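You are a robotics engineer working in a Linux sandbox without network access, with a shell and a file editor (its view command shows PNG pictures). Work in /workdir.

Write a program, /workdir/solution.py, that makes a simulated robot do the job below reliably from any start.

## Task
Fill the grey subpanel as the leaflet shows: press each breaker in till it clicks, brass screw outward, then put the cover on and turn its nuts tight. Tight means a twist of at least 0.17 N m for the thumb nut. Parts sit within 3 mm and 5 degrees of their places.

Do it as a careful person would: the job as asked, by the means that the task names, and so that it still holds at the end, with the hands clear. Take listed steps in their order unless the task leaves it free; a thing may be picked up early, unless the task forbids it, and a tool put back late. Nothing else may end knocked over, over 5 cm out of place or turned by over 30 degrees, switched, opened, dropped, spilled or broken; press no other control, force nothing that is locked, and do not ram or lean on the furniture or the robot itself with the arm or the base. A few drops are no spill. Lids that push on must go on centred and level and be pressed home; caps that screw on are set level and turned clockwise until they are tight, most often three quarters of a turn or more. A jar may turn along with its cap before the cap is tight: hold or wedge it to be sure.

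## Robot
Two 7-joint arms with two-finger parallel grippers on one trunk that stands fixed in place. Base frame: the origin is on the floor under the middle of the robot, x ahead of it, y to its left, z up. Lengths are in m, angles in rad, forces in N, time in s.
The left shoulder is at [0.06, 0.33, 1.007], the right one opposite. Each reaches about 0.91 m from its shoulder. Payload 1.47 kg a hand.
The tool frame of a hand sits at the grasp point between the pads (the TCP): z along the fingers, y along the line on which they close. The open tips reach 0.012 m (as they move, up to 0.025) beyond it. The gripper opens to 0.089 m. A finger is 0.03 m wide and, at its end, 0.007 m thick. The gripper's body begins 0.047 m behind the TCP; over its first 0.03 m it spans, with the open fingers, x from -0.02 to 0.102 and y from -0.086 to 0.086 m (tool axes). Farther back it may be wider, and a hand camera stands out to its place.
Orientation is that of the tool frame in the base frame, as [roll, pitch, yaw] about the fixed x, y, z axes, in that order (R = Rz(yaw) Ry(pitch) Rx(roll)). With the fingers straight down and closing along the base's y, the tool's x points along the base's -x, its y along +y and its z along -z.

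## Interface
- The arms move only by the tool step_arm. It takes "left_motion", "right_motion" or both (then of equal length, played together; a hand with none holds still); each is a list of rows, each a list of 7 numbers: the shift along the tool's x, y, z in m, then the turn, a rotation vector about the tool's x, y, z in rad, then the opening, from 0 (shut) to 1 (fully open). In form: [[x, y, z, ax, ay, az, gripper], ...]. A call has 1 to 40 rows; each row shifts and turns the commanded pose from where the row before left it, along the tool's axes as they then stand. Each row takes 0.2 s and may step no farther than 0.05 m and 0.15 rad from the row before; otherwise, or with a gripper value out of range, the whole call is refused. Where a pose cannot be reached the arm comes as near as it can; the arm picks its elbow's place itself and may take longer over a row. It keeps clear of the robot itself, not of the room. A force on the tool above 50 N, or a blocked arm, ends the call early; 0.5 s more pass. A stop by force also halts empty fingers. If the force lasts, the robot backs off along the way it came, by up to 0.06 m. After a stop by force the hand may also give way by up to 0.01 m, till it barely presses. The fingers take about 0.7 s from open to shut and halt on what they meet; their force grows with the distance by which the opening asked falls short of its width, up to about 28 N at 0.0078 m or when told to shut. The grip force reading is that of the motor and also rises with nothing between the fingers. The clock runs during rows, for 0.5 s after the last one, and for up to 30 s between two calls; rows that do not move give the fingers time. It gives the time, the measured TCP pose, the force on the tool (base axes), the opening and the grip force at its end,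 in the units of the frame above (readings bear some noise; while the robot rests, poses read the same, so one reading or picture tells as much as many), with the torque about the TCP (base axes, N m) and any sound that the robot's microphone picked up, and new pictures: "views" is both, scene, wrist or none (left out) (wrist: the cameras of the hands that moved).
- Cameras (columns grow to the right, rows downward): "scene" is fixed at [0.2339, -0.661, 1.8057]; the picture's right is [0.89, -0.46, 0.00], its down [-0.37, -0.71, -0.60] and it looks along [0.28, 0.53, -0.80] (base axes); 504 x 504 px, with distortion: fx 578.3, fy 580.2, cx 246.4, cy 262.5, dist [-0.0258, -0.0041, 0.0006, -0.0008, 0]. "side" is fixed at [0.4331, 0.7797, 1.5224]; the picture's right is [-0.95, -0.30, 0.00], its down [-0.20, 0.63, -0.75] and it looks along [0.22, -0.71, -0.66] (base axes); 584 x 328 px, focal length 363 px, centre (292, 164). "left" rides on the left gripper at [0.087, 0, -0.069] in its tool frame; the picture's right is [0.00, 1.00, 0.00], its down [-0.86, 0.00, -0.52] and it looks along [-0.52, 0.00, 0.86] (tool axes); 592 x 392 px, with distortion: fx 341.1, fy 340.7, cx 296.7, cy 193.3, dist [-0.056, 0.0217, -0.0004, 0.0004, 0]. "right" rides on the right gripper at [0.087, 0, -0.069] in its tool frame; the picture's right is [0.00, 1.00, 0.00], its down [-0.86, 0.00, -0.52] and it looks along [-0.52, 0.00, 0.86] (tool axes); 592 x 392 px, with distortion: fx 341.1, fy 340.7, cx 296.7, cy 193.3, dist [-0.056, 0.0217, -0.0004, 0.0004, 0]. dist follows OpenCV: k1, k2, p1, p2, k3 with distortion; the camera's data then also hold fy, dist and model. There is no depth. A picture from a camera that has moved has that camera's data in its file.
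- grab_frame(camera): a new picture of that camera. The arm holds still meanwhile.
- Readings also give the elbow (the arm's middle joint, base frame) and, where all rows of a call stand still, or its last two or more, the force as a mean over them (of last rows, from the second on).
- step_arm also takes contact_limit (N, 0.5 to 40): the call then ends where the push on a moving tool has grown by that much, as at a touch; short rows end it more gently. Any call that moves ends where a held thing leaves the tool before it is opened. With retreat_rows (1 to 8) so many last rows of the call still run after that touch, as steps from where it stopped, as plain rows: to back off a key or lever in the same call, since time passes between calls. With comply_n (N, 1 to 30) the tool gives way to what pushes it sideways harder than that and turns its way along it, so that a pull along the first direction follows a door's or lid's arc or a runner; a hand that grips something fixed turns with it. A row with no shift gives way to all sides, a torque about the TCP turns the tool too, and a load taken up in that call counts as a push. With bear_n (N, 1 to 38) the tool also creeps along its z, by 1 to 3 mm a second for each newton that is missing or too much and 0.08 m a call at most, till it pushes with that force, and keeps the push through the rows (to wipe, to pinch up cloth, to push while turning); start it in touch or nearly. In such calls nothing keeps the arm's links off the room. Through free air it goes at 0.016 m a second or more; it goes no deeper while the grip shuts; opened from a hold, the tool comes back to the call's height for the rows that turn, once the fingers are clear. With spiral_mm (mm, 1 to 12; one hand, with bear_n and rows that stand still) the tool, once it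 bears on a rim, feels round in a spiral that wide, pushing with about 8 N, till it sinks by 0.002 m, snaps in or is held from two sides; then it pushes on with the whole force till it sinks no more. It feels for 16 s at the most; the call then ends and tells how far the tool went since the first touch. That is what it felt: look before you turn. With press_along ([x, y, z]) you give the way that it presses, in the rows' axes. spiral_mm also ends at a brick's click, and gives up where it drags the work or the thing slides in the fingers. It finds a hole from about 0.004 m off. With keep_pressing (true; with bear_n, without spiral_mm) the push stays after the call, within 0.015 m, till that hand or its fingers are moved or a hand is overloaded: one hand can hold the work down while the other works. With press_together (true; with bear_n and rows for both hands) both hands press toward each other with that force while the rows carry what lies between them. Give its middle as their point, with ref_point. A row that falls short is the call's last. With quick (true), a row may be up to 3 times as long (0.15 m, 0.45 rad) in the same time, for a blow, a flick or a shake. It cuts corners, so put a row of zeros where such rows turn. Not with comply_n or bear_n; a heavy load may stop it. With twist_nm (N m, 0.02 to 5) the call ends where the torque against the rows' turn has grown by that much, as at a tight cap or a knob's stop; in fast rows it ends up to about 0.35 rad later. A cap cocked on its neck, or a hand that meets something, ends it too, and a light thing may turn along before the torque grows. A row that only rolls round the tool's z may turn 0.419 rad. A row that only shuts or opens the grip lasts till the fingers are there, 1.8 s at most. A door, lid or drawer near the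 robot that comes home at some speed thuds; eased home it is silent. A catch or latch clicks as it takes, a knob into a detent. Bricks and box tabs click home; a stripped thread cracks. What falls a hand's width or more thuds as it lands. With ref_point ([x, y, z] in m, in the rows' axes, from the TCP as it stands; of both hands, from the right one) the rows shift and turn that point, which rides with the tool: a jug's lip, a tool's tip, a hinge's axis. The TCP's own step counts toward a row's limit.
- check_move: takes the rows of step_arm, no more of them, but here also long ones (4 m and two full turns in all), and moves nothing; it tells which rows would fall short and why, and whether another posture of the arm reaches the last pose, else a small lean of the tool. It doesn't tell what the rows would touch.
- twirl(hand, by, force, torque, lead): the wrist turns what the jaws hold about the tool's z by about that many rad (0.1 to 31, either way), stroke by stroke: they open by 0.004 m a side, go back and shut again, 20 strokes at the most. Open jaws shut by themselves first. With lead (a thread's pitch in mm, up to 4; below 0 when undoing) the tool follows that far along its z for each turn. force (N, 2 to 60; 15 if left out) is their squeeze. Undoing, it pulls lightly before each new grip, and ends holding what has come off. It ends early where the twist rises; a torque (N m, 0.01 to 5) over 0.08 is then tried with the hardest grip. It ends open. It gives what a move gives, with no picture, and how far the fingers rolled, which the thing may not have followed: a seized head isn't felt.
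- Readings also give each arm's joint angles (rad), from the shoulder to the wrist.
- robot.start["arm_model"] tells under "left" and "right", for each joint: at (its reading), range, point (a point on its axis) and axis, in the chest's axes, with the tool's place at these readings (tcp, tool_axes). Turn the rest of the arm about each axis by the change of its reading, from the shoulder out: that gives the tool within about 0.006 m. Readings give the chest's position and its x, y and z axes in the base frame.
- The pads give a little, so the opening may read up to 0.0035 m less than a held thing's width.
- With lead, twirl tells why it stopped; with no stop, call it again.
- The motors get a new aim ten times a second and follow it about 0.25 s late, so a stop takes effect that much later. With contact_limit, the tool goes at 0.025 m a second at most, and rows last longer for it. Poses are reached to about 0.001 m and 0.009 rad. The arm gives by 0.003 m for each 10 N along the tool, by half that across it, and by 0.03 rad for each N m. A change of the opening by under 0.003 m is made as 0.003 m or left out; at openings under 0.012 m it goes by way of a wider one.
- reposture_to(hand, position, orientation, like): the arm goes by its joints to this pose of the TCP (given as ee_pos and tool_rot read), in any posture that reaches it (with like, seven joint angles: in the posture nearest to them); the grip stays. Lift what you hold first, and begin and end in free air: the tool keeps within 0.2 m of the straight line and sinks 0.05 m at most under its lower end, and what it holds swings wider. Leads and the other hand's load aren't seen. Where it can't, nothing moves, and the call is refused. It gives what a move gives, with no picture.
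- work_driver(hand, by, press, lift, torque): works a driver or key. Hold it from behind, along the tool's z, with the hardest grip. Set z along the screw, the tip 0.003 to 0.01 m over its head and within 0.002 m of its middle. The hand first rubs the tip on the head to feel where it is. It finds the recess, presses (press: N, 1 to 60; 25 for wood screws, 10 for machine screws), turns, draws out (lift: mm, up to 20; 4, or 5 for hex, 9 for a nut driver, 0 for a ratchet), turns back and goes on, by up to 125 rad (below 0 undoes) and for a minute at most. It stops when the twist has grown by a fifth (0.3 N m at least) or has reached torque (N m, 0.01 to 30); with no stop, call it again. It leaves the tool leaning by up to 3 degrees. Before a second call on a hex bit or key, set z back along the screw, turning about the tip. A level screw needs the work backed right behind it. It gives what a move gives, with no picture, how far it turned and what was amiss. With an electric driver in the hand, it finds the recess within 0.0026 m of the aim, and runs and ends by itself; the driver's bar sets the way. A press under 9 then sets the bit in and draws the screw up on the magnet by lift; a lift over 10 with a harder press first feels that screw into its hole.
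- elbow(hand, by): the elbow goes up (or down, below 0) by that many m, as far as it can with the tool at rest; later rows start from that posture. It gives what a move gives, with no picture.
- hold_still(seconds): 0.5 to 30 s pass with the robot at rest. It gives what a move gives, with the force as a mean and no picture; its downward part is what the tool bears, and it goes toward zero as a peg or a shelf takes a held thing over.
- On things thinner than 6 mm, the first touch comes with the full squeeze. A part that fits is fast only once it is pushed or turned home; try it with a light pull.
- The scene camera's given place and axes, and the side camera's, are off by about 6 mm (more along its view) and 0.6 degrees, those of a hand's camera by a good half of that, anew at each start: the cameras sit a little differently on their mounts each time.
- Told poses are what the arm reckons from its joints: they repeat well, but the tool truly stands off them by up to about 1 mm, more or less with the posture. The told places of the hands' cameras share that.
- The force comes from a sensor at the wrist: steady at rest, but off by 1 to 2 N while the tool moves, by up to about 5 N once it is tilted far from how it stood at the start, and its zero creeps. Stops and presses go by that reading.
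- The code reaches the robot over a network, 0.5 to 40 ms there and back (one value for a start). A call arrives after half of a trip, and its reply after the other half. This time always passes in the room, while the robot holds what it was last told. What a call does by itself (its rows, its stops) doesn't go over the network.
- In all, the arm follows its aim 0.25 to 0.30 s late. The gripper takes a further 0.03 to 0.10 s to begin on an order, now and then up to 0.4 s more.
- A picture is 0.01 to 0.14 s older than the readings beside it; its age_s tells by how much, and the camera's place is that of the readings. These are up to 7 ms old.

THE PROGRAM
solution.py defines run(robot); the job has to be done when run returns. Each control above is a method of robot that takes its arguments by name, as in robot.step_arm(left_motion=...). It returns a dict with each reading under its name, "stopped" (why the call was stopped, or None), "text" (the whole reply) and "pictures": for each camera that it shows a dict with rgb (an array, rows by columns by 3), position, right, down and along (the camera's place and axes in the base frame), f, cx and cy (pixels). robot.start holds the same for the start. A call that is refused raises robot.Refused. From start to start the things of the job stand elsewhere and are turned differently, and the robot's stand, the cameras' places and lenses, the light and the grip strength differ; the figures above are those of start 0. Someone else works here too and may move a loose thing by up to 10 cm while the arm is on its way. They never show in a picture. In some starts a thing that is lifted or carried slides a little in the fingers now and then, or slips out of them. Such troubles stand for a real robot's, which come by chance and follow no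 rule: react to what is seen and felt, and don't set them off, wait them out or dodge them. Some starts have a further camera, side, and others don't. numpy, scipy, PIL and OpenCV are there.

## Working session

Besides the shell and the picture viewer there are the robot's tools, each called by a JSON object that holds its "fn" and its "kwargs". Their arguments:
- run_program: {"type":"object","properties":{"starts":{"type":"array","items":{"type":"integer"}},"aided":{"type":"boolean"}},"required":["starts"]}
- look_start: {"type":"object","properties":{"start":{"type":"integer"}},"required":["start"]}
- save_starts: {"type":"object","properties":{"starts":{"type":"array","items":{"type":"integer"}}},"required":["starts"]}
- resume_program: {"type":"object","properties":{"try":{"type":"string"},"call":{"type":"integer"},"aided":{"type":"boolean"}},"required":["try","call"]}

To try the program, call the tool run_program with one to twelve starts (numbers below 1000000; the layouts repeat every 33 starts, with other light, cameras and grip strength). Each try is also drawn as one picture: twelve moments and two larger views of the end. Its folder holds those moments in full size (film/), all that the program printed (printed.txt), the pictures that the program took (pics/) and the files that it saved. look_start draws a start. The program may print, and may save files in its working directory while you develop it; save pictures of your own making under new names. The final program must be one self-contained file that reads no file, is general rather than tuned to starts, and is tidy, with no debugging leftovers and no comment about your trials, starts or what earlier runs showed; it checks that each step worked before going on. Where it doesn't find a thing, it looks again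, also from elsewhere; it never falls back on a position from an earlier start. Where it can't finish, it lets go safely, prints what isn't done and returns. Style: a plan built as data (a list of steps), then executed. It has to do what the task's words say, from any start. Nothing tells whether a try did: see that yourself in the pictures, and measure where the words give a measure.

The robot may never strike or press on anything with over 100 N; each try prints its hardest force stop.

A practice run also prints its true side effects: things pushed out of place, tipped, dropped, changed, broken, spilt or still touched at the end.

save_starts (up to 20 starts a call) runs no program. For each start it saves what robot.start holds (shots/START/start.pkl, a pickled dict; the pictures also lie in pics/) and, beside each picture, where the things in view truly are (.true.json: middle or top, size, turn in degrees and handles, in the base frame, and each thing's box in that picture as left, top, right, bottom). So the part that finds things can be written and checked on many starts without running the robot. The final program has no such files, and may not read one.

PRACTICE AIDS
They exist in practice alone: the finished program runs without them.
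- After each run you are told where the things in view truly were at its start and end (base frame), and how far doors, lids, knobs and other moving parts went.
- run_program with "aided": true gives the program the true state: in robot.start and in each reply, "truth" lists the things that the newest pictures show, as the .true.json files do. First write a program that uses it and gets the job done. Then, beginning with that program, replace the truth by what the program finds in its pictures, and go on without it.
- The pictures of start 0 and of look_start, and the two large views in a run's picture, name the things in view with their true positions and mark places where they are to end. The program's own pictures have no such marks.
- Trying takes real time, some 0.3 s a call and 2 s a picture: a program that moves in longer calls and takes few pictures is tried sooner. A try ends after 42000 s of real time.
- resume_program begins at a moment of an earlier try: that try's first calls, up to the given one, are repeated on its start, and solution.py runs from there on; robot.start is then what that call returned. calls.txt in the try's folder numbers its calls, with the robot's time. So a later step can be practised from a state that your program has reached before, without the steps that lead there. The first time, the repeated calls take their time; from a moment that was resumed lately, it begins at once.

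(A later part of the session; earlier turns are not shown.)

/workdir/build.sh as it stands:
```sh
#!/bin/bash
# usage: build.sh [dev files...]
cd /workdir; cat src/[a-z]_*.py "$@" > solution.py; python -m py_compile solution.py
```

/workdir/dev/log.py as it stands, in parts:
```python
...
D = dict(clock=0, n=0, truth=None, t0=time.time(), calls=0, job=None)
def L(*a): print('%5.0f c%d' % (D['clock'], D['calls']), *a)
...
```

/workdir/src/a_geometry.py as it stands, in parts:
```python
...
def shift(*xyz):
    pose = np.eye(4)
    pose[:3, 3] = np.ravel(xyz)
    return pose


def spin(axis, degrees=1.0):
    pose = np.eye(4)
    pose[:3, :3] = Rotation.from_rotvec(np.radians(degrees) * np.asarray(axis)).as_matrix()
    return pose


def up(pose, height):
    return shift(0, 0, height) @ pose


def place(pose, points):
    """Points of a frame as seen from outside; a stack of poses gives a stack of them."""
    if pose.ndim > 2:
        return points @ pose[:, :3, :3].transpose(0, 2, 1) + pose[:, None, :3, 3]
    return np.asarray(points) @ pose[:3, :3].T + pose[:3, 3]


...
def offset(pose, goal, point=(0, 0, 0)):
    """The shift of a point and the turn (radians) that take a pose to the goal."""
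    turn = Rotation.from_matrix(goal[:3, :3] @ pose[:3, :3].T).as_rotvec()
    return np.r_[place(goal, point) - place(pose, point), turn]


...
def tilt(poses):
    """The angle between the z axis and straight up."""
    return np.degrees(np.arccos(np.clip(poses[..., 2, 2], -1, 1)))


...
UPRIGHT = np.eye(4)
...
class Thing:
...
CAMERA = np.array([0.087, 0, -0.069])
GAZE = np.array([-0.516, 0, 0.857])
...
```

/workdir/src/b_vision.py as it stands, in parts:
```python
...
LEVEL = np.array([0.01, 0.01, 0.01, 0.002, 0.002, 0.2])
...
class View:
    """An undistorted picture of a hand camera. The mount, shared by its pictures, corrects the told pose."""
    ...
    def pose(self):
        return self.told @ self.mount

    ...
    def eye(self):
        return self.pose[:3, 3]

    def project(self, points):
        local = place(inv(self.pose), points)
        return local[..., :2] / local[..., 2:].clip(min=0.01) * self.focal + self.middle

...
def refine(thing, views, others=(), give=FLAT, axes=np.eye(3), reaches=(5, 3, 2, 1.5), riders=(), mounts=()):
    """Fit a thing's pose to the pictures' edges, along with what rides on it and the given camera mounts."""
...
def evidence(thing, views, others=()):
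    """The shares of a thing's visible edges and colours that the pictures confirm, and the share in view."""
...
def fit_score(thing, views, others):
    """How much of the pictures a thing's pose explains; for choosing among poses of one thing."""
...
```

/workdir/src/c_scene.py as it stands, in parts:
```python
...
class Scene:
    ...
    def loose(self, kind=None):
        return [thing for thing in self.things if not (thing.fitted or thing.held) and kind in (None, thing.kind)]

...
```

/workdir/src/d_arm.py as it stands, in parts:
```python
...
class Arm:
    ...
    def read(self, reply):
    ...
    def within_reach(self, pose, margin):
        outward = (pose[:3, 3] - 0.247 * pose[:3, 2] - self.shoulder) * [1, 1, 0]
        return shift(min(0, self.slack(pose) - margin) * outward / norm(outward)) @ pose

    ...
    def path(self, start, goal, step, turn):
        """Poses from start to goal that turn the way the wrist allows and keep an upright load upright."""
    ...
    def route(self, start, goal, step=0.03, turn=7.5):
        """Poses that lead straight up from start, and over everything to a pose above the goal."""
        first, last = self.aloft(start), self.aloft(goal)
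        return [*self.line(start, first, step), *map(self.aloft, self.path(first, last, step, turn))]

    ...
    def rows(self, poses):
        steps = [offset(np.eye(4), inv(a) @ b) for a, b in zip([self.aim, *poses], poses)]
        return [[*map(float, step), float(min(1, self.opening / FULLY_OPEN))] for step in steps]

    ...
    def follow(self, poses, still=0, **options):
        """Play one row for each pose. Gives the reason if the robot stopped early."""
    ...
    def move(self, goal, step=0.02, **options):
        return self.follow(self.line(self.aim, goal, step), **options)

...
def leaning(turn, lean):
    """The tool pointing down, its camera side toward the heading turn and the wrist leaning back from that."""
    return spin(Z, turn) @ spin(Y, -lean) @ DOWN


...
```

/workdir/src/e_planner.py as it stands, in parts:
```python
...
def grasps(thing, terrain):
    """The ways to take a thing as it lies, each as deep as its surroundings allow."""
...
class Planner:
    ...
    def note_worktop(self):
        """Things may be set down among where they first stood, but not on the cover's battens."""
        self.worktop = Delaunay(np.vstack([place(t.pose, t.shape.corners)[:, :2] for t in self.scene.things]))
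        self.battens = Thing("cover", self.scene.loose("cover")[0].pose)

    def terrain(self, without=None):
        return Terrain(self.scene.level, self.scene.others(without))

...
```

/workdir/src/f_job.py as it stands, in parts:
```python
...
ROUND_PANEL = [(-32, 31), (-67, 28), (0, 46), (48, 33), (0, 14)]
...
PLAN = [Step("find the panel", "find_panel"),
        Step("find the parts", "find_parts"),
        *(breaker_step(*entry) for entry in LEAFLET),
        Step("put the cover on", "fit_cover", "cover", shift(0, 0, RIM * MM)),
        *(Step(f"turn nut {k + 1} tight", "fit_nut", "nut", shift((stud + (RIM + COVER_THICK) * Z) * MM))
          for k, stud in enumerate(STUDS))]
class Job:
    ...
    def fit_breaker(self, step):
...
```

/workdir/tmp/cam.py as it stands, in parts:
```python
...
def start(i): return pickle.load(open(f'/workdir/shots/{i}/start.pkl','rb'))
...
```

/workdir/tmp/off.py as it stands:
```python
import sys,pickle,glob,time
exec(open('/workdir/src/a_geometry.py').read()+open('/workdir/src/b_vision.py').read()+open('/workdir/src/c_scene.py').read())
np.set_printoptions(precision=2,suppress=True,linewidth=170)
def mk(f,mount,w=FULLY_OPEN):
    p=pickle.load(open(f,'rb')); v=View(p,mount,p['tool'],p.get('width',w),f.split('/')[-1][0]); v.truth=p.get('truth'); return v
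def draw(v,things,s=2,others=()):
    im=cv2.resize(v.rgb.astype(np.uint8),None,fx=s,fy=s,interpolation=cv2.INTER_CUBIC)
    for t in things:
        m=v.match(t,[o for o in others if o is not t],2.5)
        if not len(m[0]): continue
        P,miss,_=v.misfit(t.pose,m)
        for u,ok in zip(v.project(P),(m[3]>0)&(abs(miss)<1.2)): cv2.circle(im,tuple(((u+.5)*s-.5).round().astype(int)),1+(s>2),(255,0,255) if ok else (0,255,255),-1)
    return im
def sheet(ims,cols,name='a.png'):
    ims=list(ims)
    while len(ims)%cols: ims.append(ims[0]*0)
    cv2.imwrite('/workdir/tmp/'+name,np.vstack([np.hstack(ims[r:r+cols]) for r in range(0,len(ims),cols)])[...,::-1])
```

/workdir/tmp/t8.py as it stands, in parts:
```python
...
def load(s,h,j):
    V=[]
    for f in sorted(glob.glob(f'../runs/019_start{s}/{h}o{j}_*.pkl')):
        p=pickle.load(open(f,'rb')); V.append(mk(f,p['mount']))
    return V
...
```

```bash
cd /workdir; ls runs/020_start202 | grep -v "^v[0-9]" | tr '\n' ' '; echo; sed -n '250,256p' runs/020_start202/calls.txt | cut -c1-300; ls runs/020_start202/pics | head -5; cat runs/020_start202/pics/$(ls runs/020_start202/pics | grep json | head -1) | head -c 900; python - <<'EOF'
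import pickle,numpy as np
s=pickle.load(open('shots/0/start.pkl','rb'))
for n in ('left','right'):
    m=s['arm_model'][n]; print(n, m.keys() if isinstance(m,dict) else type(m))
    for j in m['joints']: print('  ',j)
EOF
```

```text
calls.txt film film.png log.txt pics printed.txt solution.py state0.pkl state1036.pkl state1119.pkl state1237.pkl state138.pkl state196.pkl state356.pkl state37.pkl state440.pkl state487.pkl state516.pkl state599.pkl state642.pkl state676.pkl state711.pkl state770.pkl state78.pkl state807.pkl state838.pkl 
250 321.2 s step_arm
251 321.2 s grab_frame
252 322.6 s step_arm
253 325.7 s step_arm
254 326.7 s step_arm
255 328.1 s step_arm
256 332.9 s step_arm
000_left.json
000_left.png
000_right.json
000_right.png
000_scene.json
{"position": [0.366, 0.2084, 1.135], "right": [0.0017, 1.0, 0.001], "down": [0.8558, -0.002, 0.5173], "along": [0.5173, 0.0, -0.8558], "f": 341.1, "cx": 296.7, "cy": 193.3, "fy": 340.7, "dist": [-0.056, 0.0217, -0.0004, 0.0004, 0], "model": "radial", "age_s": 0.087}left dict_keys(['at', 'range', 'point', 'axis', 'slides', 'tcp', 'tool_axes'])Traceback (most recent call last):
  File "<stdin>", line 5, in <module>
KeyError: 'joints'
```

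```bash
cd /workdir; python - <<'EOF'
import pickle,numpy as np
np.set_printoptions(precision=3,suppress=True,linewidth=170)
s=pickle.load(open('shots/0/start.pkl','rb'))
for n in ('left','right'):
    m=s['arm_model'][n]; print(n)
    for k,v in m.items(): print('  ',k,np.array(v).round(3).tolist())
EOF
ls dev tmp | tr '\n' ' '; grep -l "range" tmp/*.py dev/*.py | tr '\n' ' '
```

```text
left
   at [1.099, -0.439, -0.414, 2.033, -0.172, 1.515, -2.413]
   range [[-3.054, 3.054], [-2.025, 2.059], [-3.054, 3.054], [-0.052, 3.159], [-3.054, 3.054], [-1.658, 3.107], [-3.054, 3.054]]
   point [[0.06, 0.33, 0.0], [0.06, 0.33, 0.0], [0.003, 0.441, 0.265], [0.042, 0.412, 0.286], [0.309, 0.191, 0.343], [0.309, 0.191, 0.343], [0.366, 0.14, 0.246]]
   axis [[0.0, 0.0, -1.0], [0.891, 0.455, 0.0], [0.193, -0.378, -0.905], [0.65, 0.741, -0.171], [-0.744, 0.666, 0.056], [0.667, 0.745, 0.0], [0.0, -0.0, 1.0]]
dev: base0.py base1.py dbg0.py e1.py e10.py e11.py e12.py e13.py e14.py e2.py e3.py e4.py e5.py e6.py e7.py e8.py e9.py kin0.py log.py m0.py  tmp: a.png b.png ba.py cal.pkl cal2.pkl cam.py efit.py fitbrk.py fitcov.py fitpanel.py he0.pkl lg.sh lib.py o1.txt o2.txt obs.pkl off.py p1.py p2.py panelpar.pkl s1.py s2.py s3.py sheet.py t1.py t10.py t11.py t12.py t13.py t14.py t15.py t16.py t17.py t2.py t3.py t4.py t5.py t6.py t7.py t8.py t9.py things200.pkl things201.pkl things202.pkl things203.pkl things204.pkl things205.pkl things206.pkl things207.pkl things208.pkl things209.pkl truth.py v.py w200.pkl w201.pkl w202.pkl w203.pkl w204.pkl w205.pkl w206.pkl w207.pkl w208.pkl w209.pkl tmp/ba.py tmp/cam.py tmp/efit.py tmp/fitbrk.py tmp/fitcov.py tmp/fitpanel.py tmp/lib.py tmp/off.py tmp/p1.py tmp/p2.py tmp/s1.py tmp/s3.py tmp/sheet.py tmp/t1.py tmp/t13.py tmp/t14.py tmp/t15.py tmp/t16.py tmp/t2.py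 tmp/t3.py tmp/t4.py tmp/t6.py tmp/truth.py dev/base0.py dev/base1.py dev/e10.py dev/e11.py dev/e12.py dev/e14.py dev/e3.py dev/e4.py dev/e7.py dev/e9.py dev/kin0.py dev/m0.py Traceback (most recent call last):
  File "<stdin>", line 6, in <module>
numpy._core._exceptions._UFuncOutputCastingError: Cannot cast ufunc 'multiply' output from dtype('float64') to dtype('bool') with casting rule 'same_kind'
```

```bash
cd /workdir; cat >> tmp/off.py <<'EOF'
def load(run,n):
    d=glob.glob('/workdir/runs/%s'%run)[0]; p=pickle.load(open('%s/v%03d.pkl'%(d,n),'rb')); p['rgb']=cv2.imread('%s/v%03d.png'%(d,n))[...,::-1]
    v=View(p,p['mount'],p['tool'],p['width'],p['camera']); v.p=p; v.truth=p['truth']; v.things=[Thing(*t) for t in p['things']]; return v
def crop(v,im,point,half,s):
    u=((v.project(np.array(point))+.5)*s).astype(int); h=half*s; im=np.pad(im,((h,h),(h,h),(0,0))); u=u.clip(0,v.size*s); return im[u[1]:u[1]+2*h,u[0]:u[0]+2*h]
EOF
cat > tmp/q1.py <<'EOF'
exec(open('/workdir/tmp/off.py').read())
ims=[]
for run,n in [('020_start202',131),('020_start202',132),('020_start202',133),('020_start202',134),('020_start202',143),('020_start202',144),('020_start202',145),('020_start202',147)]:
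    v=load(run,n); nuts=[t for t in v.things if t.kind=='nut']; t=min(nuts,key=lambda t:norm(t.centre-v.p['tool'][:3,3]))
    ims.append(crop(v,draw(v,[t],3),t.centre,55,3))
sheet(ims,4)
EOF
python tmp/q1.py
```

```text
(no output)
```

View /workdir/tmp/a.png

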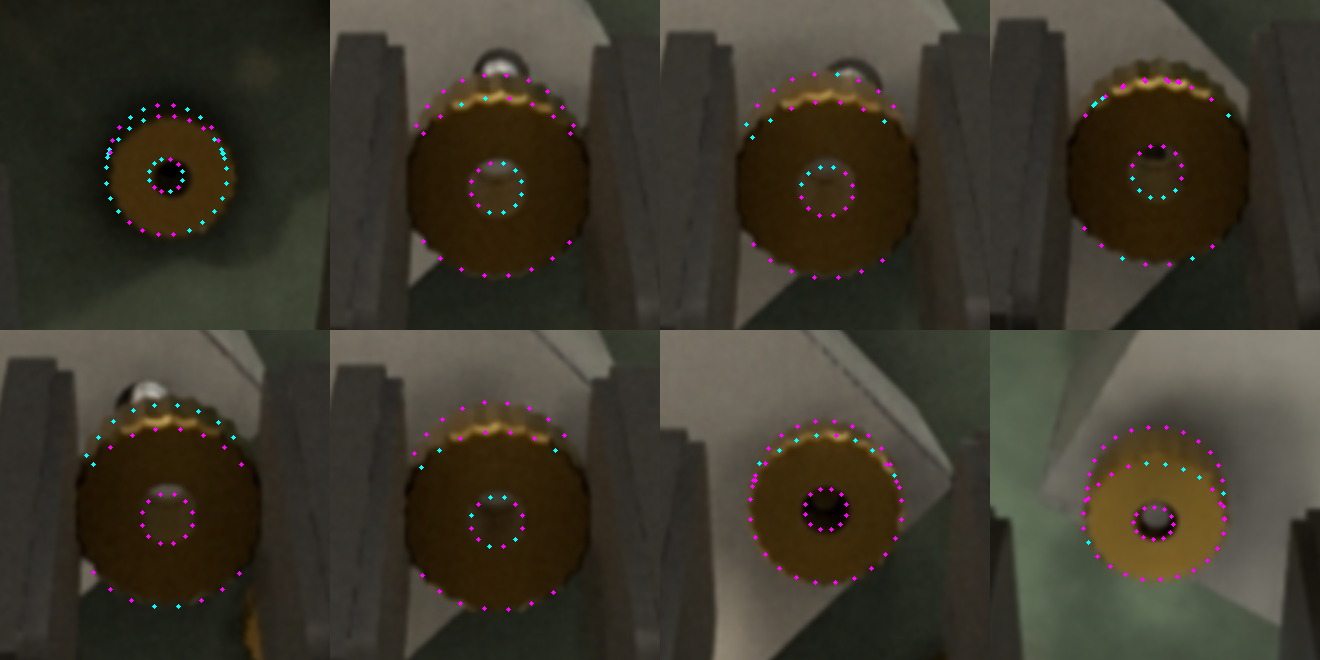

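```bash
cd /workdir; cat > tmp/q2.py <<'EOF'
exec(open('/workdir/tmp/off.py').read())
ims=[]
for run,ns,pt,h in [('020_start201',(42,43,44),(.637,.051,.832),110),('020_start201',(103,104,105),(.556,-.052,.751),37),('020_start203',(155,156,157),(.631,-.165,.753),37),('020_start203',(212,213,209),(.630,-.371,.751),37)]:
  for n in ns:
    v=load(run,n); s=330//(2*h)+1
    ims.append(cv2.resize(crop(v,draw(v,[],s),pt,h,s),(330,330)))
sheet([ims[i] for i in (0,3,6,9,1,4,7,10,2,5,8,11)],4)
EOF
python tmp/q2.py; awk '/STEP press the blue breaker into slot 7/{f=1} /STEP press the white/{f=0} f' runs/020_start203/log.txt | grep -E "touch|let go|STEP|HOP|press the" | cut -c1-170 | head -44
```

```text
  620 c471 STEP press the blue breaker into slot 7 of the near row real 922
  620 c472  HOP blue [ 553.3 -428.8  776.7] tilt 0 right final c0.6 w25/34 lean 25>25 wind 15>-26 slack 322>156
  630 c477   touch free [-0.1  0.2  0.4] F [-1.2 -0.3  0.6] 
  645 c489   touch free [-0.5 -0.6 -0.5] F [-1.4 -0.4 -0.5] seat[ 0.8  0.9 53.5  0.2 -0.1 -0. ]
  653 c498   touch free [ 0.1 -0.3  0. ] F [-1.4 -0.5 -0.5] seat[-0.1  0.2 14.  -0.1  0.  -0.1]
  660 c507   touch HIT [-0.   0.5 15. ] F [-1.3 -0.3  0.6] seat[ 0.1 -0.6  9.  -0.1 -0.  -0.2]
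  668 c517   touch HIT [ 0.4  0.  14.8] F [-1.8 -0.3  0.5] seat[-0.4 -0.6  8.8 -0.4  0.   0.1]
  671 c520   touch HIT [ 0.2 -0.3 13.9] F [-1.9 -0.5  0.6] seat[-0.2 -0.5  7.9 -0.3 -0.   0. ]
  679 c530   touch HIT [ 0.1  0.2 14. ] F [-1.5 -0.7  0.9] seat[-0.1  0.8  8.   0.4  0.1 -0. ]
  683 c535   touch HIT [-0.1 -0.5 14.2] F [-2.1 -0.3  0.4] seat[-0.2  0.3  8.2 -0.1 -0.1 -0. ]
  691 c545   touch HIT [ 0.5  0.7 15. ] F [-1.6 -0.6  0.7] seat[-0.2 -0.5  9.   0.2  0.2  0.1]
press the blue breaker into slot 7 of the near row: the blue does not go down onto its seat
  702 c549   touch HIT [0.3 0.2 5.5] F [-1.9 -0.4  0.3] seat[ 63.6 112.8 -12.6  -0.5   0.1  13.2]
  702 c549   let go seat [ 63.6 112.8 -12.6  -0.5   0.1  13.2] F [-1.9 -0.4  0.3]
  712 c559  HOP blue [ 586.5 -300.5  776.7] tilt 0 right final c0.6 w25/34 lean 25>25 wind -3>-26 slack 300>155
  720 c563   touch free [-0.6  0.5  0.2] F [-1.1 -0.6  0.7] 
  733 c575   touch free [-0.2 -0.3 -0.2] F [-1.4 -0.5 -0.2] seat[-0.1  0.2 53.8 -0.2  0.3 -0.4]
  738 c580   touch free [-0.3  0.5  0. ] F [-1.3 -0.6 -0.3] seat[ 0.1 -0.7 14.  -0.2  0.2  0. ]
  742 c584   touch HIT [ 0.7 -0.1 15.2] F [-2.  -0.7  1.1] seat[-1.   0.   9.3 -0.1  0.2 -0.1]
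  747 c591   touch HIT [ 0.8  0.4 14.8] F [-1.6 -0.8  0.8] seat[-0.7 -0.4  8.8 -0.  -0.1 -0.2]
  752 c597   touch HIT [ 0.7  0.8 14.8] F [-1.6 -0.7  1. ] seat[-0.6 -1.4  8.8 -0.  -0.   0.3]
  759 c606   touch HIT [ 0.8  0.3 14.4] F [-1.3 -0.4  0.4] seat[-1.1  0.2  8.4 -0.1  0.3 -0.4]
  764 c611   touch HIT [ 0.3  0.  14.8] F [-1.7 -0.7  0.6] seat[-0.9 -0.1  8.8 -0.1  0.1  0.1]
  768 c616   touch HIT [0.4 0.4 6.3] F [-1.5 -0.4  0.7] seat[-0.1 -0.2  0.3  0.2  0.2 -0.2]
  768 c616   let go seat [-0.1 -0.2  0.3  0.2  0.2 -0.2] F [-1.5 -0.4  0.7]
  775 c623   touch HIT [-0.6 -0.6  6.6] F [-1.5 -0.2  1. ] 
  782 c631 STEP press the blue breaker into slot 5 of the near row real 1160
  782 c632  HOP blue [ 615.  -194.8  776.3] tilt 0 right final c1.6 w25/34 lean 25>25 wind -0>-30 slack 251>128
  790 c638   touch free [0.  0.5 0.6] F [-1.6 -0.5  0.5] 
  803 c650   touch free [-0.3 -0.3 -0.2] F [-1.3 -0.7 -0.3] seat[-0.   0.7 53.8  0.1  0.4 -0.1]
  811 c659   touch free [ 0.6  0.1 -0.3] F [-1.4 -0.4 -0.6] seat[-0.6  0.1 28.3  0.1  0.  -0.3]
  817 c667   let go seat [ 0.6  0.1 29.   0.1 -0.1  0.1] F [-1.1 -0.2 -0.7]
  824 c674   touch HIT [-0.2 -0.6  6.5] F [-1.2 -0.1  1.1] 
  829 c679 STEP press the blue breaker into slot 8 of the near row real 1224
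  829 c680  HOP blue [ 806.1 -185.   776.7] tilt 0 right final c1.7 w25/34 lean 25>25 wind 12>-24 slack 71>171
  836 c685   touch free [-0.2 -1.1  0.2] F [-0.8 -1.4  1.2] 
  849 c697   touch free [-0.2  0.2 -1.6] F [-1.4 -0.4 -0.5] seat[-0.1 -0.2 52.5 -0.2  0.3 -0.3]
  857 c706   touch free [ 0.4  0.2 -0.7] F [-1.6 -0.4 -0.4] seat[-0.2  0.3 22.8  0.3 -0.2  0.1]
  857 c707   let go seat [ 0.3  0.2 22.6  0.5 -0.2  0. ] F [-1.6 -0.4 -0.4]
press the blue breaker into slot 8 of the near row: the blue does not sit on its seat
  868 c718  HOP blue [ 675.6 -108.4  789.6] tilt 11 right final c7.5 w40/49 lean 15>10 wind 74>74 slack 28>80
  878 c721   touch free [0.6 0.1 0.1] F [ 0.1  0.1 -0.5] 
  891 c733   touch free [ 0.3  0.1 -0.4] F [-0.4 -0.1 -1.4] seat[-0.4  0.  53.6  0.  -0.1 -0.2]
  894 c735   touch free [-0.4  0.1  0.4] F [-0.3 -0.1 -1.4] seat[ 0.2  0.  14.4  0.1  0.1 -0.2]
```

View /workdir/tmp/a.png

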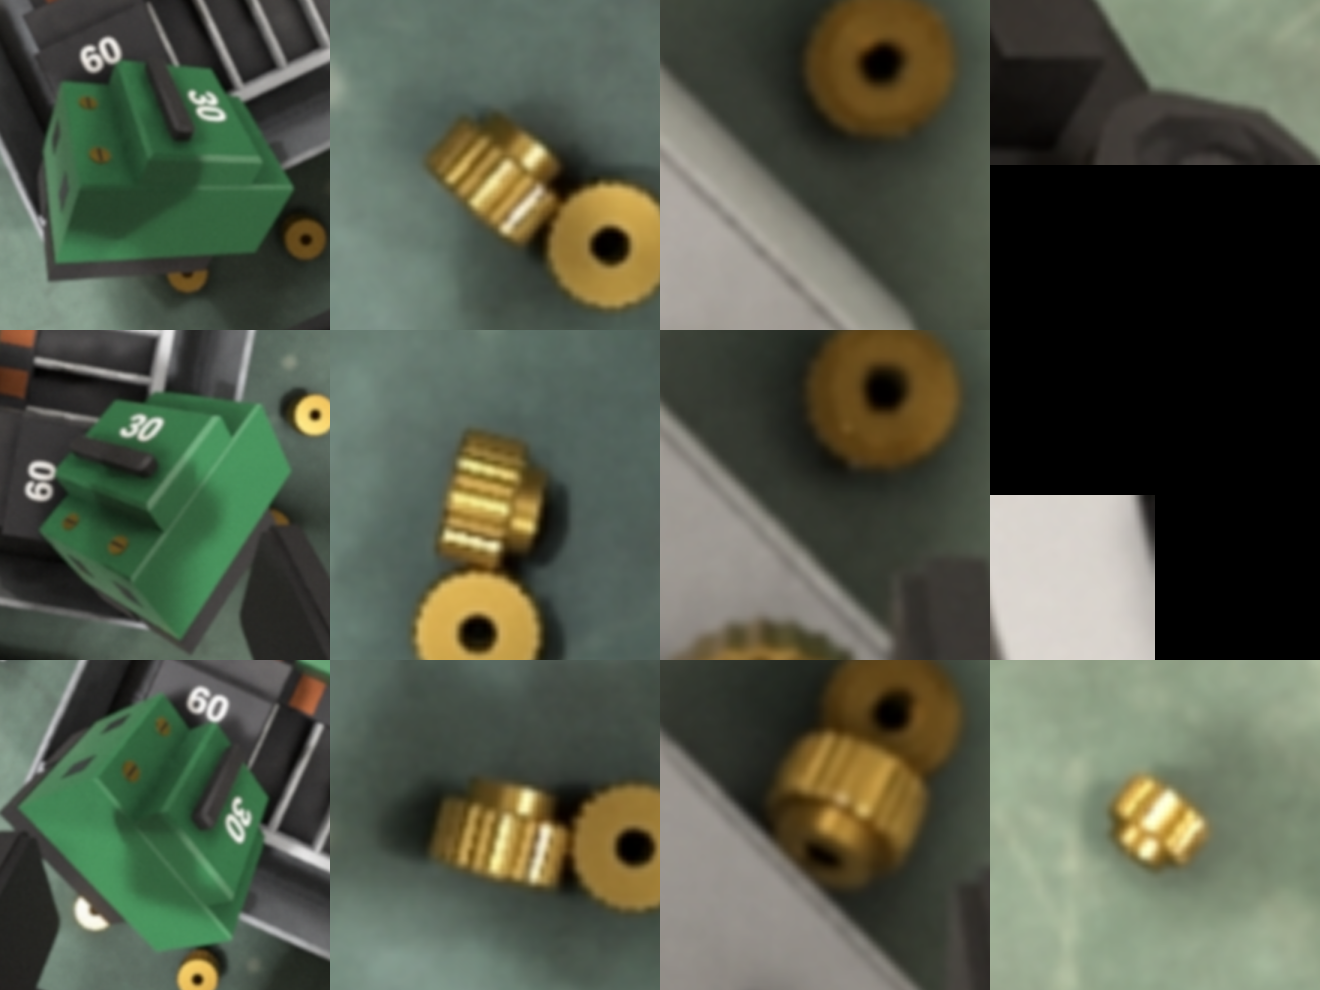

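```bash
cd /workdir; cat > tmp/p3.py <<'EOF'
import sys,pickle,time
sys.path.insert(0,'/workdir'); from solution import *
np.set_printoptions(precision=2,suppress=True,linewidth=170)
class R:
    start=pickle.load(open('/workdir/shots/0/start.pkl','rb')); Refused=RuntimeError
    def check_move(s,**k): return {}
J=Job(R()); S=J.scene
p=pickle.load(open('/workdir/runs/020_start201/v045.pkl','rb'))
S.things=[Thing(*t) for t in p['things']]; S.panel=S.things[0]; S.level=p['level']; J.planner.note_worktop()
t=[t for t in S.loose() if tilt(t.pose)>30][0]; print(t.kind,t.pose)
w=grasps(t,J.planner.terrain()); print(len(w))
EOF
./build.sh; python tmp/p3.py; cat > tmp/q3.py <<'EOF'
exec(open('/workdir/tmp/off.py').read())
ims=[]
for n in (87,88,89,90,91,92):
    v=load('020_start203',n); t=[t for t in v.things if t.held][0]
    ims.append(draw(v,[v.things[0],t],2,v.things)[150:700,250:950])
sheet([ims[i] for i in (0,2,3,5)],2)
EOF
python tmp/q3.py;  awk '/STEP press the blue breaker into slot 7/{f=1} /RECOVER/{f=0} f' runs/020_start203/log.txt | grep -E "follow|panel" | cut -c1-170 | head -20
```

```text
double [[ 0.5  -0.6   0.63  0.62]
 [ 0.79  0.01 -0.62  0.07]
 [ 0.37  0.8   0.47  0.82]
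 [ 0.    0.    0.    1.  ]]
0
  626 c475   v86 follow flat blue ok [ 0.5  0.1 -0.9 -0.   0.  -0.4] e0.81 c0.89 s0.38  truth[ 0.2 -1.3 -0.8] tilt 0
  637 c481   v87 follow hand blue ok [-0.9  0.9 -0.4 -0.   2.1 -0.4] e0.77 c0.88 s0.26  truth[ 0.6 -2.1  0.9] tilt 2
  637 c481   v87 panel [0.2 0.3 0.3 0.  0.2 0.1] e0.86
  645 c490   v88 follow hand blue ok [ 0.2  0.1 -0.8 -0.1 -0.1 -0.2] e0.80 c0.81 s0.26  truth[ 1.1 -1.5  1.2] tilt 3
  645 c490   v88 panel [0.1 0.6 0.1 0.  0.1 0.1] e0.82
  653 c499   v89 follow hand blue ok [-0.5  0.1  0.8 -0.  -0.  -0.1] e0.77 c0.82 s0.26  truth[ 1.3 -2.2  0.3] tilt 3
  653 c499   v89 panel [-0.   0.9  0.6  0.1  0.1  0.1] e0.79
  661 c509   v90 follow hand blue ok [ 0.1 -0.1 -0.1 -0.  -0.  -0. ] e0.77 c0.83 s0.26  truth[ 1.3 -2.   0.4] tilt 3
  661 c509   v90 panel [0.1 0.6 0.5 0.1 0.  0.1] e0.78
  669 c519   v91 follow hand blue ok [-0.2  0.  -0.8 -0.   0.  -0.1] e0.78 c0.83 s0.26  truth[ 0.9 -1.6  1.5] tilt 2
  669 c519   v91 panel [-0.   0.6  0.4  0.1  0.   0.1] e0.82
  672 c522   v92 follow hand blue ok [ 0.1 -0.2  0.1 -0.  -0.  -0. ] e0.78 c0.83 s0.26  truth[ 1.8 -1.8  1.5] tilt 2
  672 c522   v92 panel [-0.1  0.6  0.4  0.1  0.   0.1] e0.77
  680 c532   v93 follow hand blue ok [ 0.1  0.2  0.  -0.1 -0.   0.1] e0.80 c0.82 s0.27  truth[ 1.1 -1.8  1.4] tilt 3
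  680 c532   v93 panel [0.1 0.8 0.5 0.1 0.  0.1] e0.79
  684 c537   v94 follow hand blue ok [ 0.1  0.1  1.  -0.1  0.1  0. ] e0.80 c0.85 s0.27  truth[ 1.6 -1.2  0.5] tilt 2
  684 c537   v94 panel [0.2 0.7 0.4 0.1 0.  0.1] e0.80
```

View /workdir/tmp/a.png

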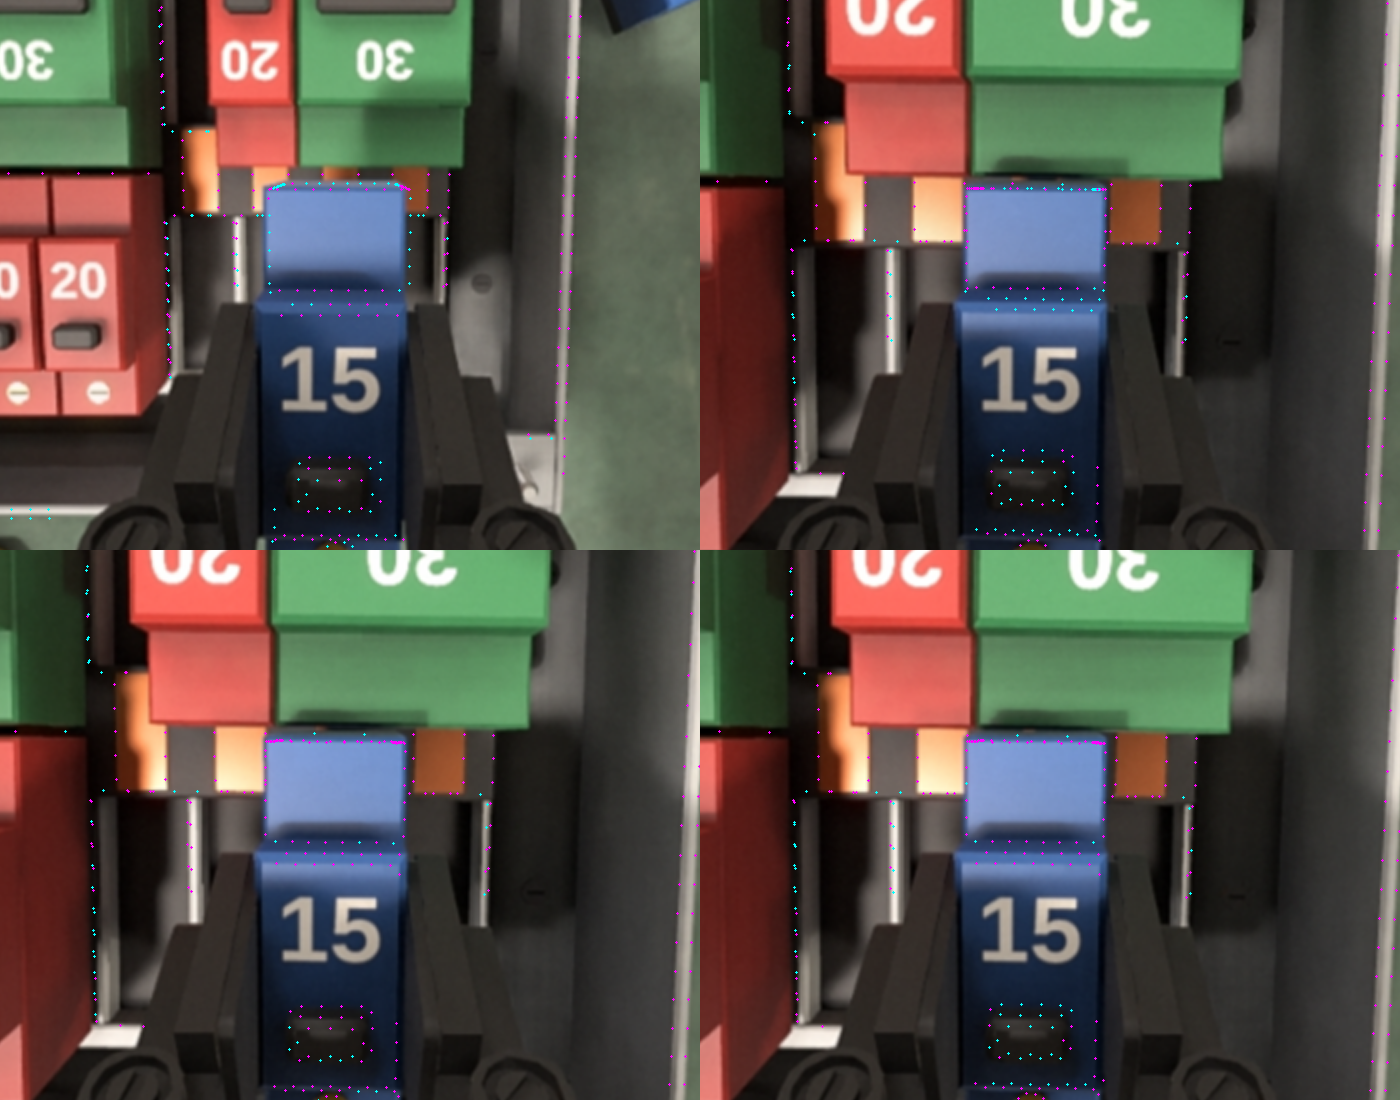

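```bash
cd /workdir; cat > tmp/q4.py <<'EOF'
exec(open('/workdir/tmp/off.py').read())
U=np.array([1e3]*3+[57.3]*3)
for s in (203,200,202):
  for ns in (range(3,10),range(12,19)):
    vs=[load('020_start%d'%s,n) for n in ns]; last=load('020_start%d'%s,30); cam=vs[0].camera
    p=pickle.load(open('/workdir/runs/020_start%d/state37.pkl'%s,'rb')); m=p['mounts'][cam=='right'].copy()
    for v in vs: v.mount=m
    P=Thing('panel',p['datums'][cam])
    def rep(w): print(s,cam,w,offset(UPRIGHT,P.pose)*U,offset(UPRIGHT,m)*U,'e%.3f'%evidence(P,vs)[0],'score %.0f'%fit_score(P,vs,()),np.array([evidence(P,[v])[0] for v in vs]))
    rep('run ')
    for i in range(2): refine(P,vs,give=LEVEL,reaches=(5,4,3,2,1.5),mounts=[m]); rep('more')
    P.pose=P.pose@spin(Z,180); rep('twin')
EOF
python tmp/q4.py
```

```text
203 left run  [714.75 -21.57 740.63   0.2    0.1    0.05] [ 1.8  -0.99 -2.96 -0.27 -0.16 -0.14] e0.832 score 2136 [0.89 0.84 0.77 0.87 0.8  0.8  0.86]
203 left more [714.74 -21.56 740.61   0.24   0.11   0.06] [ 1.8  -1.04 -2.92 -0.28 -0.16 -0.14] e0.831 score 2134 [0.89 0.84 0.77 0.87 0.8  0.79 0.86]
203 left more [714.73 -21.56 740.61   0.24   0.11   0.06] [ 1.8  -1.05 -2.92 -0.28 -0.16 -0.14] e0.832 score 2134 [0.89 0.84 0.77 0.87 0.8  0.79 0.86]
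203 left twin [ 714.73  -21.56  740.61   -0.18    0.38 -179.96] [ 1.8  -1.05 -2.92 -0.28 -0.16 -0.14] e0.833 score 2030 [0.9  0.85 0.77 0.87 0.8  0.79 0.85]
203 right run  [715.43 -19.97 740.85  -0.18  -0.02  -0.25] [ 0.31  2.11 -2.17 -0.02  0.23 -0.08] e0.785 score 1948 [0.93 0.87 0.86 0.88 0.5  0.88 0.58]
203 right more [715.42 -19.97 740.89  -0.21  -0.03  -0.25] [ 0.26  2.12 -2.21 -0.02  0.24 -0.09] e0.785 score 1946 [0.93 0.87 0.86 0.88 0.5  0.88 0.58]
203 right more [715.42 -19.97 740.87  -0.22  -0.03  -0.25] [ 0.25  2.12 -2.19 -0.02  0.24 -0.09] e0.787 score 1947 [0.93 0.88 0.86 0.88 0.5  0.88 0.58]
203 right twin [715.42 -19.97 740.87  -0.05   0.34 179.77] [ 0.25  2.12 -2.19 -0.02  0.24 -0.09] e0.784 score 1801 [0.92 0.87 0.86 0.88 0.51 0.88 0.59]
200 left run  [ 714.24  -20.64  739.97   -0.26    0.03 -180.01] [ 1.3   2.09  2.47  0.13 -0.3   0.15] e0.887 score 2375 [0.89 0.9  0.89 0.89 0.87 0.88 0.88]
200 left more [ 714.24  -20.65  739.97   -0.27   -0.   -180.01] [ 1.28  2.09  2.47  0.13 -0.3   0.15] e0.888 score 2385 [0.89 0.9  0.89 0.89 0.88 0.88 0.88]
200 left more [ 714.24  -20.65  739.97   -0.27   -0.   -180.01] [ 1.28  2.09  2.47  0.13 -0.3   0.15] e0.888 score 2386 [0.89 0.9  0.89 0.9  0.88 0.88 0.88]
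200 left twin [714.24 -20.65 739.97  -0.     0.17   0.01] [ 1.28  2.09  2.47  0.13 -0.3   0.15] e0.889 score 2546 [0.9  0.89 0.89 0.9  0.88 0.88 0.88]
200 right run  [714.96 -20.68 738.67   0.14   0.17 179.84] [-3.45 -1.34 -0.79 -0.01  0.25  0.06] e0.894 score 2432 [0.92 0.89 0.89 0.89 0.88 0.89 0.88]
200 right more [714.96 -20.68 738.68   0.12   0.18 179.84] [-3.45 -1.32 -0.79 -0.01  0.25  0.06] e0.894 score 2436 [0.93 0.89 0.9  0.89 0.88 0.89 0.88]
200 right more [714.96 -20.68 738.68   0.12   0.18 179.84] [-3.45 -1.32 -0.79 -0.01  0.25  0.06] e0.894 score 2436 [0.93 0.89 0.9  0.89 0.88 0.89 0.88]
200 right twin [714.96 -20.68 738.68  -0.11   0.08  -0.17] [-3.45 -1.32 -0.79 -0.01  0.25  0.06] e0.899 score 2627 [0.94 0.9  0.9  0.89 0.89 0.9  0.88]
202 left run  [714.9  -19.66 741.06   0.11   0.01   0.2 ] [-2.79  1.4   4.92 -0.14  0.19 -0.24] e0.844 score 2225 [0.88 0.87 0.88 0.89 0.82 0.86 0.7 ]
202 left more [714.9  -19.65 741.03   0.13   0.02   0.2 ] [-2.8   1.37  4.95 -0.15  0.19 -0.24] e0.845 score 2228 [0.88 0.88 0.89 0.89 0.82 0.85 0.71]
202 left more [714.9  -19.65 741.03   0.13   0.03   0.2 ] [-2.8   1.36  4.94 -0.15  0.19 -0.24] e0.845 score 2226 [0.88 0.88 0.88 0.89 0.82 0.85 0.71]
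202 left twin [ 714.9   -19.65  741.03   -0.04    0.2  -179.81] [-2.8   1.36  4.94 -0.15  0.19 -0.24] e0.846 score 2071 [0.89 0.89 0.88 0.89 0.82 0.85 0.7 ]
202 right run  [714.74 -20.08 738.75   0.05  -0.    -0.19] [ 0.91  1.43 -5.64  0.26  0.32 -0.25] e0.876 score 2590 [0.91 0.87 0.88 0.88 0.86 0.87 0.86]
202 right more [714.74 -20.09 738.75   0.04  -0.01  -0.19] [ 0.91  1.44 -5.63  0.26  0.32 -0.25] e0.875 score 2590 [0.91 0.87 0.88 0.87 0.86 0.87 0.86]
202 right more [714.74 -20.09 738.75   0.04  -0.01  -0.19] [ 0.91  1.44 -5.63  0.26  0.32 -0.25] e0.875 score 2590 [0.91 0.87 0.88 0.87 0.85 0.87 0.86]
202 right twin [714.74 -20.09 738.75  -0.01  -0.06 179.82] [ 0.91  1.44 -5.63  0.26  0.32 -0.25] e0.871 score 2386 [0.9  0.86 0.88 0.87 0.85 0.86 0.86]
```

```bash
cd /workdir; cat > tmp/q5.py <<'EOF'
exec(open('/workdir/tmp/off.py').read())
U=np.array([1e3]*3+[57.3]*3)
ims=[]
for s,ns in ((203,range(12,19)),(202,range(3,10))):
    vs=[load('020_start%d'%s,n) for n in ns]; cam=vs[0].camera
    p=pickle.load(open('/workdir/runs/020_start%d/state37.pkl'%s,'rb')); m=p['mounts'][cam=='right'].copy()
    for v in vs:
        v.mount=m; P=Thing('panel',p['datums'][cam]); e=evidence(P,[v])[0]
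        if e<0.72: ims.append(draw(v,[P],1))
        refine(P,[v],give=np.array([.005]*3+[.02]*3),reaches=(6,5,4,3,2,1.5))
        print(s,'e%.2f>%.2f'%(e,evidence(P,[v])[0]),offset(p['datums'][cam],P.pose)*U,'age',v.p['age_s'],'cam-in-tool',offset(np.eye(4),inv(v.p['tool'])@v.told)*U)
sheet(ims,2)
EOF
python tmp/q5.py; sed -n '19,38p' runs/020_start203/calls.txt | tr '\n' ';'
```

```text
203 e0.93>0.95 [ 0.07  0.15 -0.11 -0.18  0.04  0.02] age 0.078 cam-in-tool [ 87.42   0.16 -68.6  -24.43 -24.51  87.6 ]
203 e0.87>0.87 [-0.29 -0.11  0.35 -0.18  0.01  0.01] age 0.081 cam-in-tool [ 87.04  -0.09 -68.75 -24.36 -24.41  87.62]
203 e0.86>0.89 [-0.08 -0.07  0.26 -0.04 -0.28 -0.02] age 0.082 cam-in-tool [ 86.96   0.23 -68.94 -24.4  -24.4   87.67]
203 e0.88>0.89 [ 0.12  0.12  0.18  0.17 -0.32 -0.  ] age 0.094 cam-in-tool [ 86.64   1.02 -69.18 -24.33 -24.38  87.67]
203 e0.50>0.88 [-0.03 -1.33  0.07 -0.12  0.02 -0.19] age 0.09 cam-in-tool [ 86.95   0.33 -68.63 -24.39 -24.4   87.66]
203 e0.88>0.90 [ 0.1  -0.08 -0.17 -0.08  0.26 -0.02] age 0.088 cam-in-tool [ 87.08  -0.49 -68.62 -24.45 -24.42  87.63]
203 e0.58>0.89 [-0.25  1.2   0.95 -0.09 -0.09  0.14] age 0.103 cam-in-tool [ 87.14   0.39 -69.09 -24.3  -24.45  87.66]
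202 e0.88>0.90 [ 0.13  0.04 -0.35  0.04  0.24 -0.05] age 0.076 cam-in-tool [ 86.65  -0.17 -69.06 -24.44 -24.54  87.57]
202 e0.87>0.88 [-0.29 -0.17 -0.19  0.05  0.19 -0.06] age 0.089 cam-in-tool [ 86.49  -0.04 -69.12 -24.48 -24.46  87.6 ]
202 e0.88>0.89 [-0.14 -0.    0.15  0.08  0.14  0.01] age 0.073 cam-in-tool [ 86.45   0.16 -69.03 -24.52 -24.43  87.56]
202 e0.89>0.89 [-0.1  -0.01 -0.3   0.27  0.1   0.03] age 0.076 cam-in-tool [ 86.48   0.27 -69.07 -24.54 -24.34  87.62]
202 e0.82>0.82 [ 0.1   0.07  0.32 -0.07  0.21  0.07] age 0.081 cam-in-tool [ 86.42   0.26 -69.12 -24.48 -24.56  87.55]
202 e0.86>0.88 [-0.21 -0.23 -0.15 -0.35  0.12 -0.01] age 0.088 cam-in-tool [ 86.29  -0.03 -68.92 -24.48 -24.51  87.62]
202 e0.70>0.88 [ 0.48  0.68  0.11 -0.03  0.15  0.15] age 0.079 cam-in-tool [ 86.4    0.22 -69.01 -24.5  -24.57  87.56]
19 42.5 s step_arm;20 49.1 s step_arm;21 49.1 s grab_frame;22 50.9 s step_arm;23 51.0 s grab_frame;24 53.1 s step_arm;25 53.2 s grab_frame;26 54.8 s step_arm;27 54.8 s grab_frame;28 56.8 s step_arm;29 56.8 s grab_frame;30 58.8 s step_arm;31 58.8 s grab_frame;32 62.0 s step_arm;33 62.0 s grab_frame;34 64.6 s step_arm;35 64.6 s grab_frame;36 67.4 s step_arm;37 67.4 s grab_frame;38 97.4 s check_move;
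```

```bash
cd /workdir; cat > dev/restore.py <<'EOF'
def restore(j, run, state, view=None):
    d = '/workdir/runs/%s/' % run; p = pickle.load(open(d + 'state%d.pkl' % state, 'rb')); s = j.scene
    things = p['things'] if view is None else pickle.load(open(d + 'v%03d.pkl' % view, 'rb'))['things']
    s.things = [Thing(*t[:3]) for t in things]; s.panel = s.things[0]; s.datums = p['datums']; s.level = p['level']
    for a, m in zip(j.arms, p['mounts']): a.mount[:] = m
    j.planner.worktop = p['worktop']; j.planner.battens = Thing('cover', p['battens']); j.arm = j.arms[p['arm'] == 'right']
    D['calls'] = state; D['n'] = 500
    return p['index']
EOF
cat > dev/x1.py <<'EOF'
def prepare(j):
    i = restore(j, '020_start200', 37, 55); j.arm = j.arms[1]; a = j.arm; a.opening = 0
    old = a.follow
    def f(poses, still=0, **o):
        r = old(poses, still, **o); L('     F', a.force, 'lag', (a.pose - a.aim)[:3, 3] * 1000, 'z %.1f' % (a.pose[2, 3] * 1000), 'q', np.degrees(D['last']['right_joint angles']).round(), r or ''); return r
    a.follow = f
    g = a.robot.grab_frame(camera='right'); L(sorted(g))
    o = a.robot.step_arm(right_motion=a.rows([a.aim]), views='wrist'); L(list(o['pictures']))
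    D['step'] = PLAN[i]
    try: j.fit_breaker(PLAN[i])
    except Setback as e: L(e)
    a.follow([], bear_n=10, still=10); a.follow([], bear_n=38, still=40); a.aim = a.pose; a.follow([], still=2)
    a.move(up(a.pose, 0.08))
    for turn, lean in ROUND_PANEL + [(-60, 5), (60, 5), (0, 52)]:
        a.follow = old
        bearing = np.degrees(np.arctan2(*(j.scene.panel.pose[:3, 3] - a.shoulder)[1::-1])); pose = leaning(bearing + turn * a.side, lean)
        pose = a.within_reach(shift(j.scene.panel.pose[:3, 3] - place(pose, CAMERA + .25 * GAZE)) @ pose, .02)
        a.follow(a.route(a.aim, pose)); out = []
        for k in range(14):
            g = a.robot.grab_frame(camera='right'); out.append((g['clock'], *g['pictures']['right']['position'])); time.sleep(0.08)
        out = np.array(out); L(turn, lean, ' '.join('%.2f:%.1f' % (o[0] - out[0, 0], norm(o[1:] - out[-1, 1:]) * 1000) for o in out))
    return []
EOF
./build.sh dev/log.py dev/restore.py dev/x1.py; sed -n '157,161p' runs/020_start200/calls.txt
```

```text
157 357.5 s grab_frame
158 359.9 s step_arm
159 360.0 s grab_frame
160 361.0 s step_arm
161 362.5 s step_arm
```

{"fn": "resume_program", "kwargs": {"try": "020_start200", "call": 158, "aided": true}}

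```text
start 200: the program ran to its end; ended at 390 s after 21 calls; force stops 0; side effects: none; picture: runs/021_start200/film.png
truly, at the start (base frame, m): main breaker middle [0.595, 0.274, 0.776], turned -102.0 degrees; red breaker middle [0.818, -0.293, 0.775], turned -84.0 degrees; red breaker middle [0.804, -0.44, 0.775], turned -87.0 degrees; blue breaker middle [0.746, -0.205, 0.775], turned -78.0 degrees; white breaker middle [0.694, -0.413, 0.775], turned -67.0 degrees; blue breaker middle [0.713, -0.303, 0.775], turned -95.0 degrees; blue breaker middle [0.563, -0.308, 0.775], turned -111.0 degrees; blue breaker middle [0.592, -0.428, 0.775], turned -92.0 degrees; red breaker middle [0.597, -0.203, 0.775], turned -78.0 degrees; double breaker middle [0.578, 0.166, 0.776], turned -85.0 degrees; white breaker middle [0.572, -0.374, 0.775], turned -87.0 degrees; red breaker middle [0.595, -0.255, 0.775], turned -90.0 degrees; double breaker middle [0.594, 0.369, 0.776], turned -113.0 degrees; panel cover middle [0.77, 0.302, 0.767], turned -90.0 degrees; thumb nut middle [0.566, 0.09, 0.747], turned -100.0 degrees; thumb nut middle [0.532, -0.011, 0.747], turned -90.0 degrees
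truly, at the end (base frame, m): main breaker middle [0.759, -0.096, 0.793], turned 90.0 degrees; red breaker middle [0.818, -0.293, 0.775], turned -84.0 degrees; red breaker middle [0.804, -0.44, 0.775], turned -87.0 degrees; blue breaker middle [0.746, -0.205, 0.775], turned -78.0 degrees; white breaker middle [0.694, -0.413, 0.775], turned -67.0 degrees; blue breaker middle [0.713, -0.303, 0.775], turned -95.0 degrees; blue breaker middle [0.563, -0.308, 0.775], turned -111.0 degrees; blue breaker middle [0.592, -0.428, 0.775], turned -92.0 degrees; red breaker middle [0.597, -0.203, 0.775], turned -78.0 degrees; double breaker middle [0.556, 0.158, 0.776], turned -73.0 degrees; white breaker middle [0.572, -0.374, 0.775], turned -87.0 degrees; red breaker middle [0.595, -0.255, 0.775], turned -90.0 degrees; double breaker middle [0.594, 0.369, 0.776], turned -113.0 degrees; panel cover middle [0.77, 0.302, 0.767], turned -90.0 degrees; thumb nut middle [0.566, 0.09, 0.747], turned -100.0 degrees; thumb nut middle [0.532, -0.011, 0.747], turned -90.0 degrees
undone 1
```

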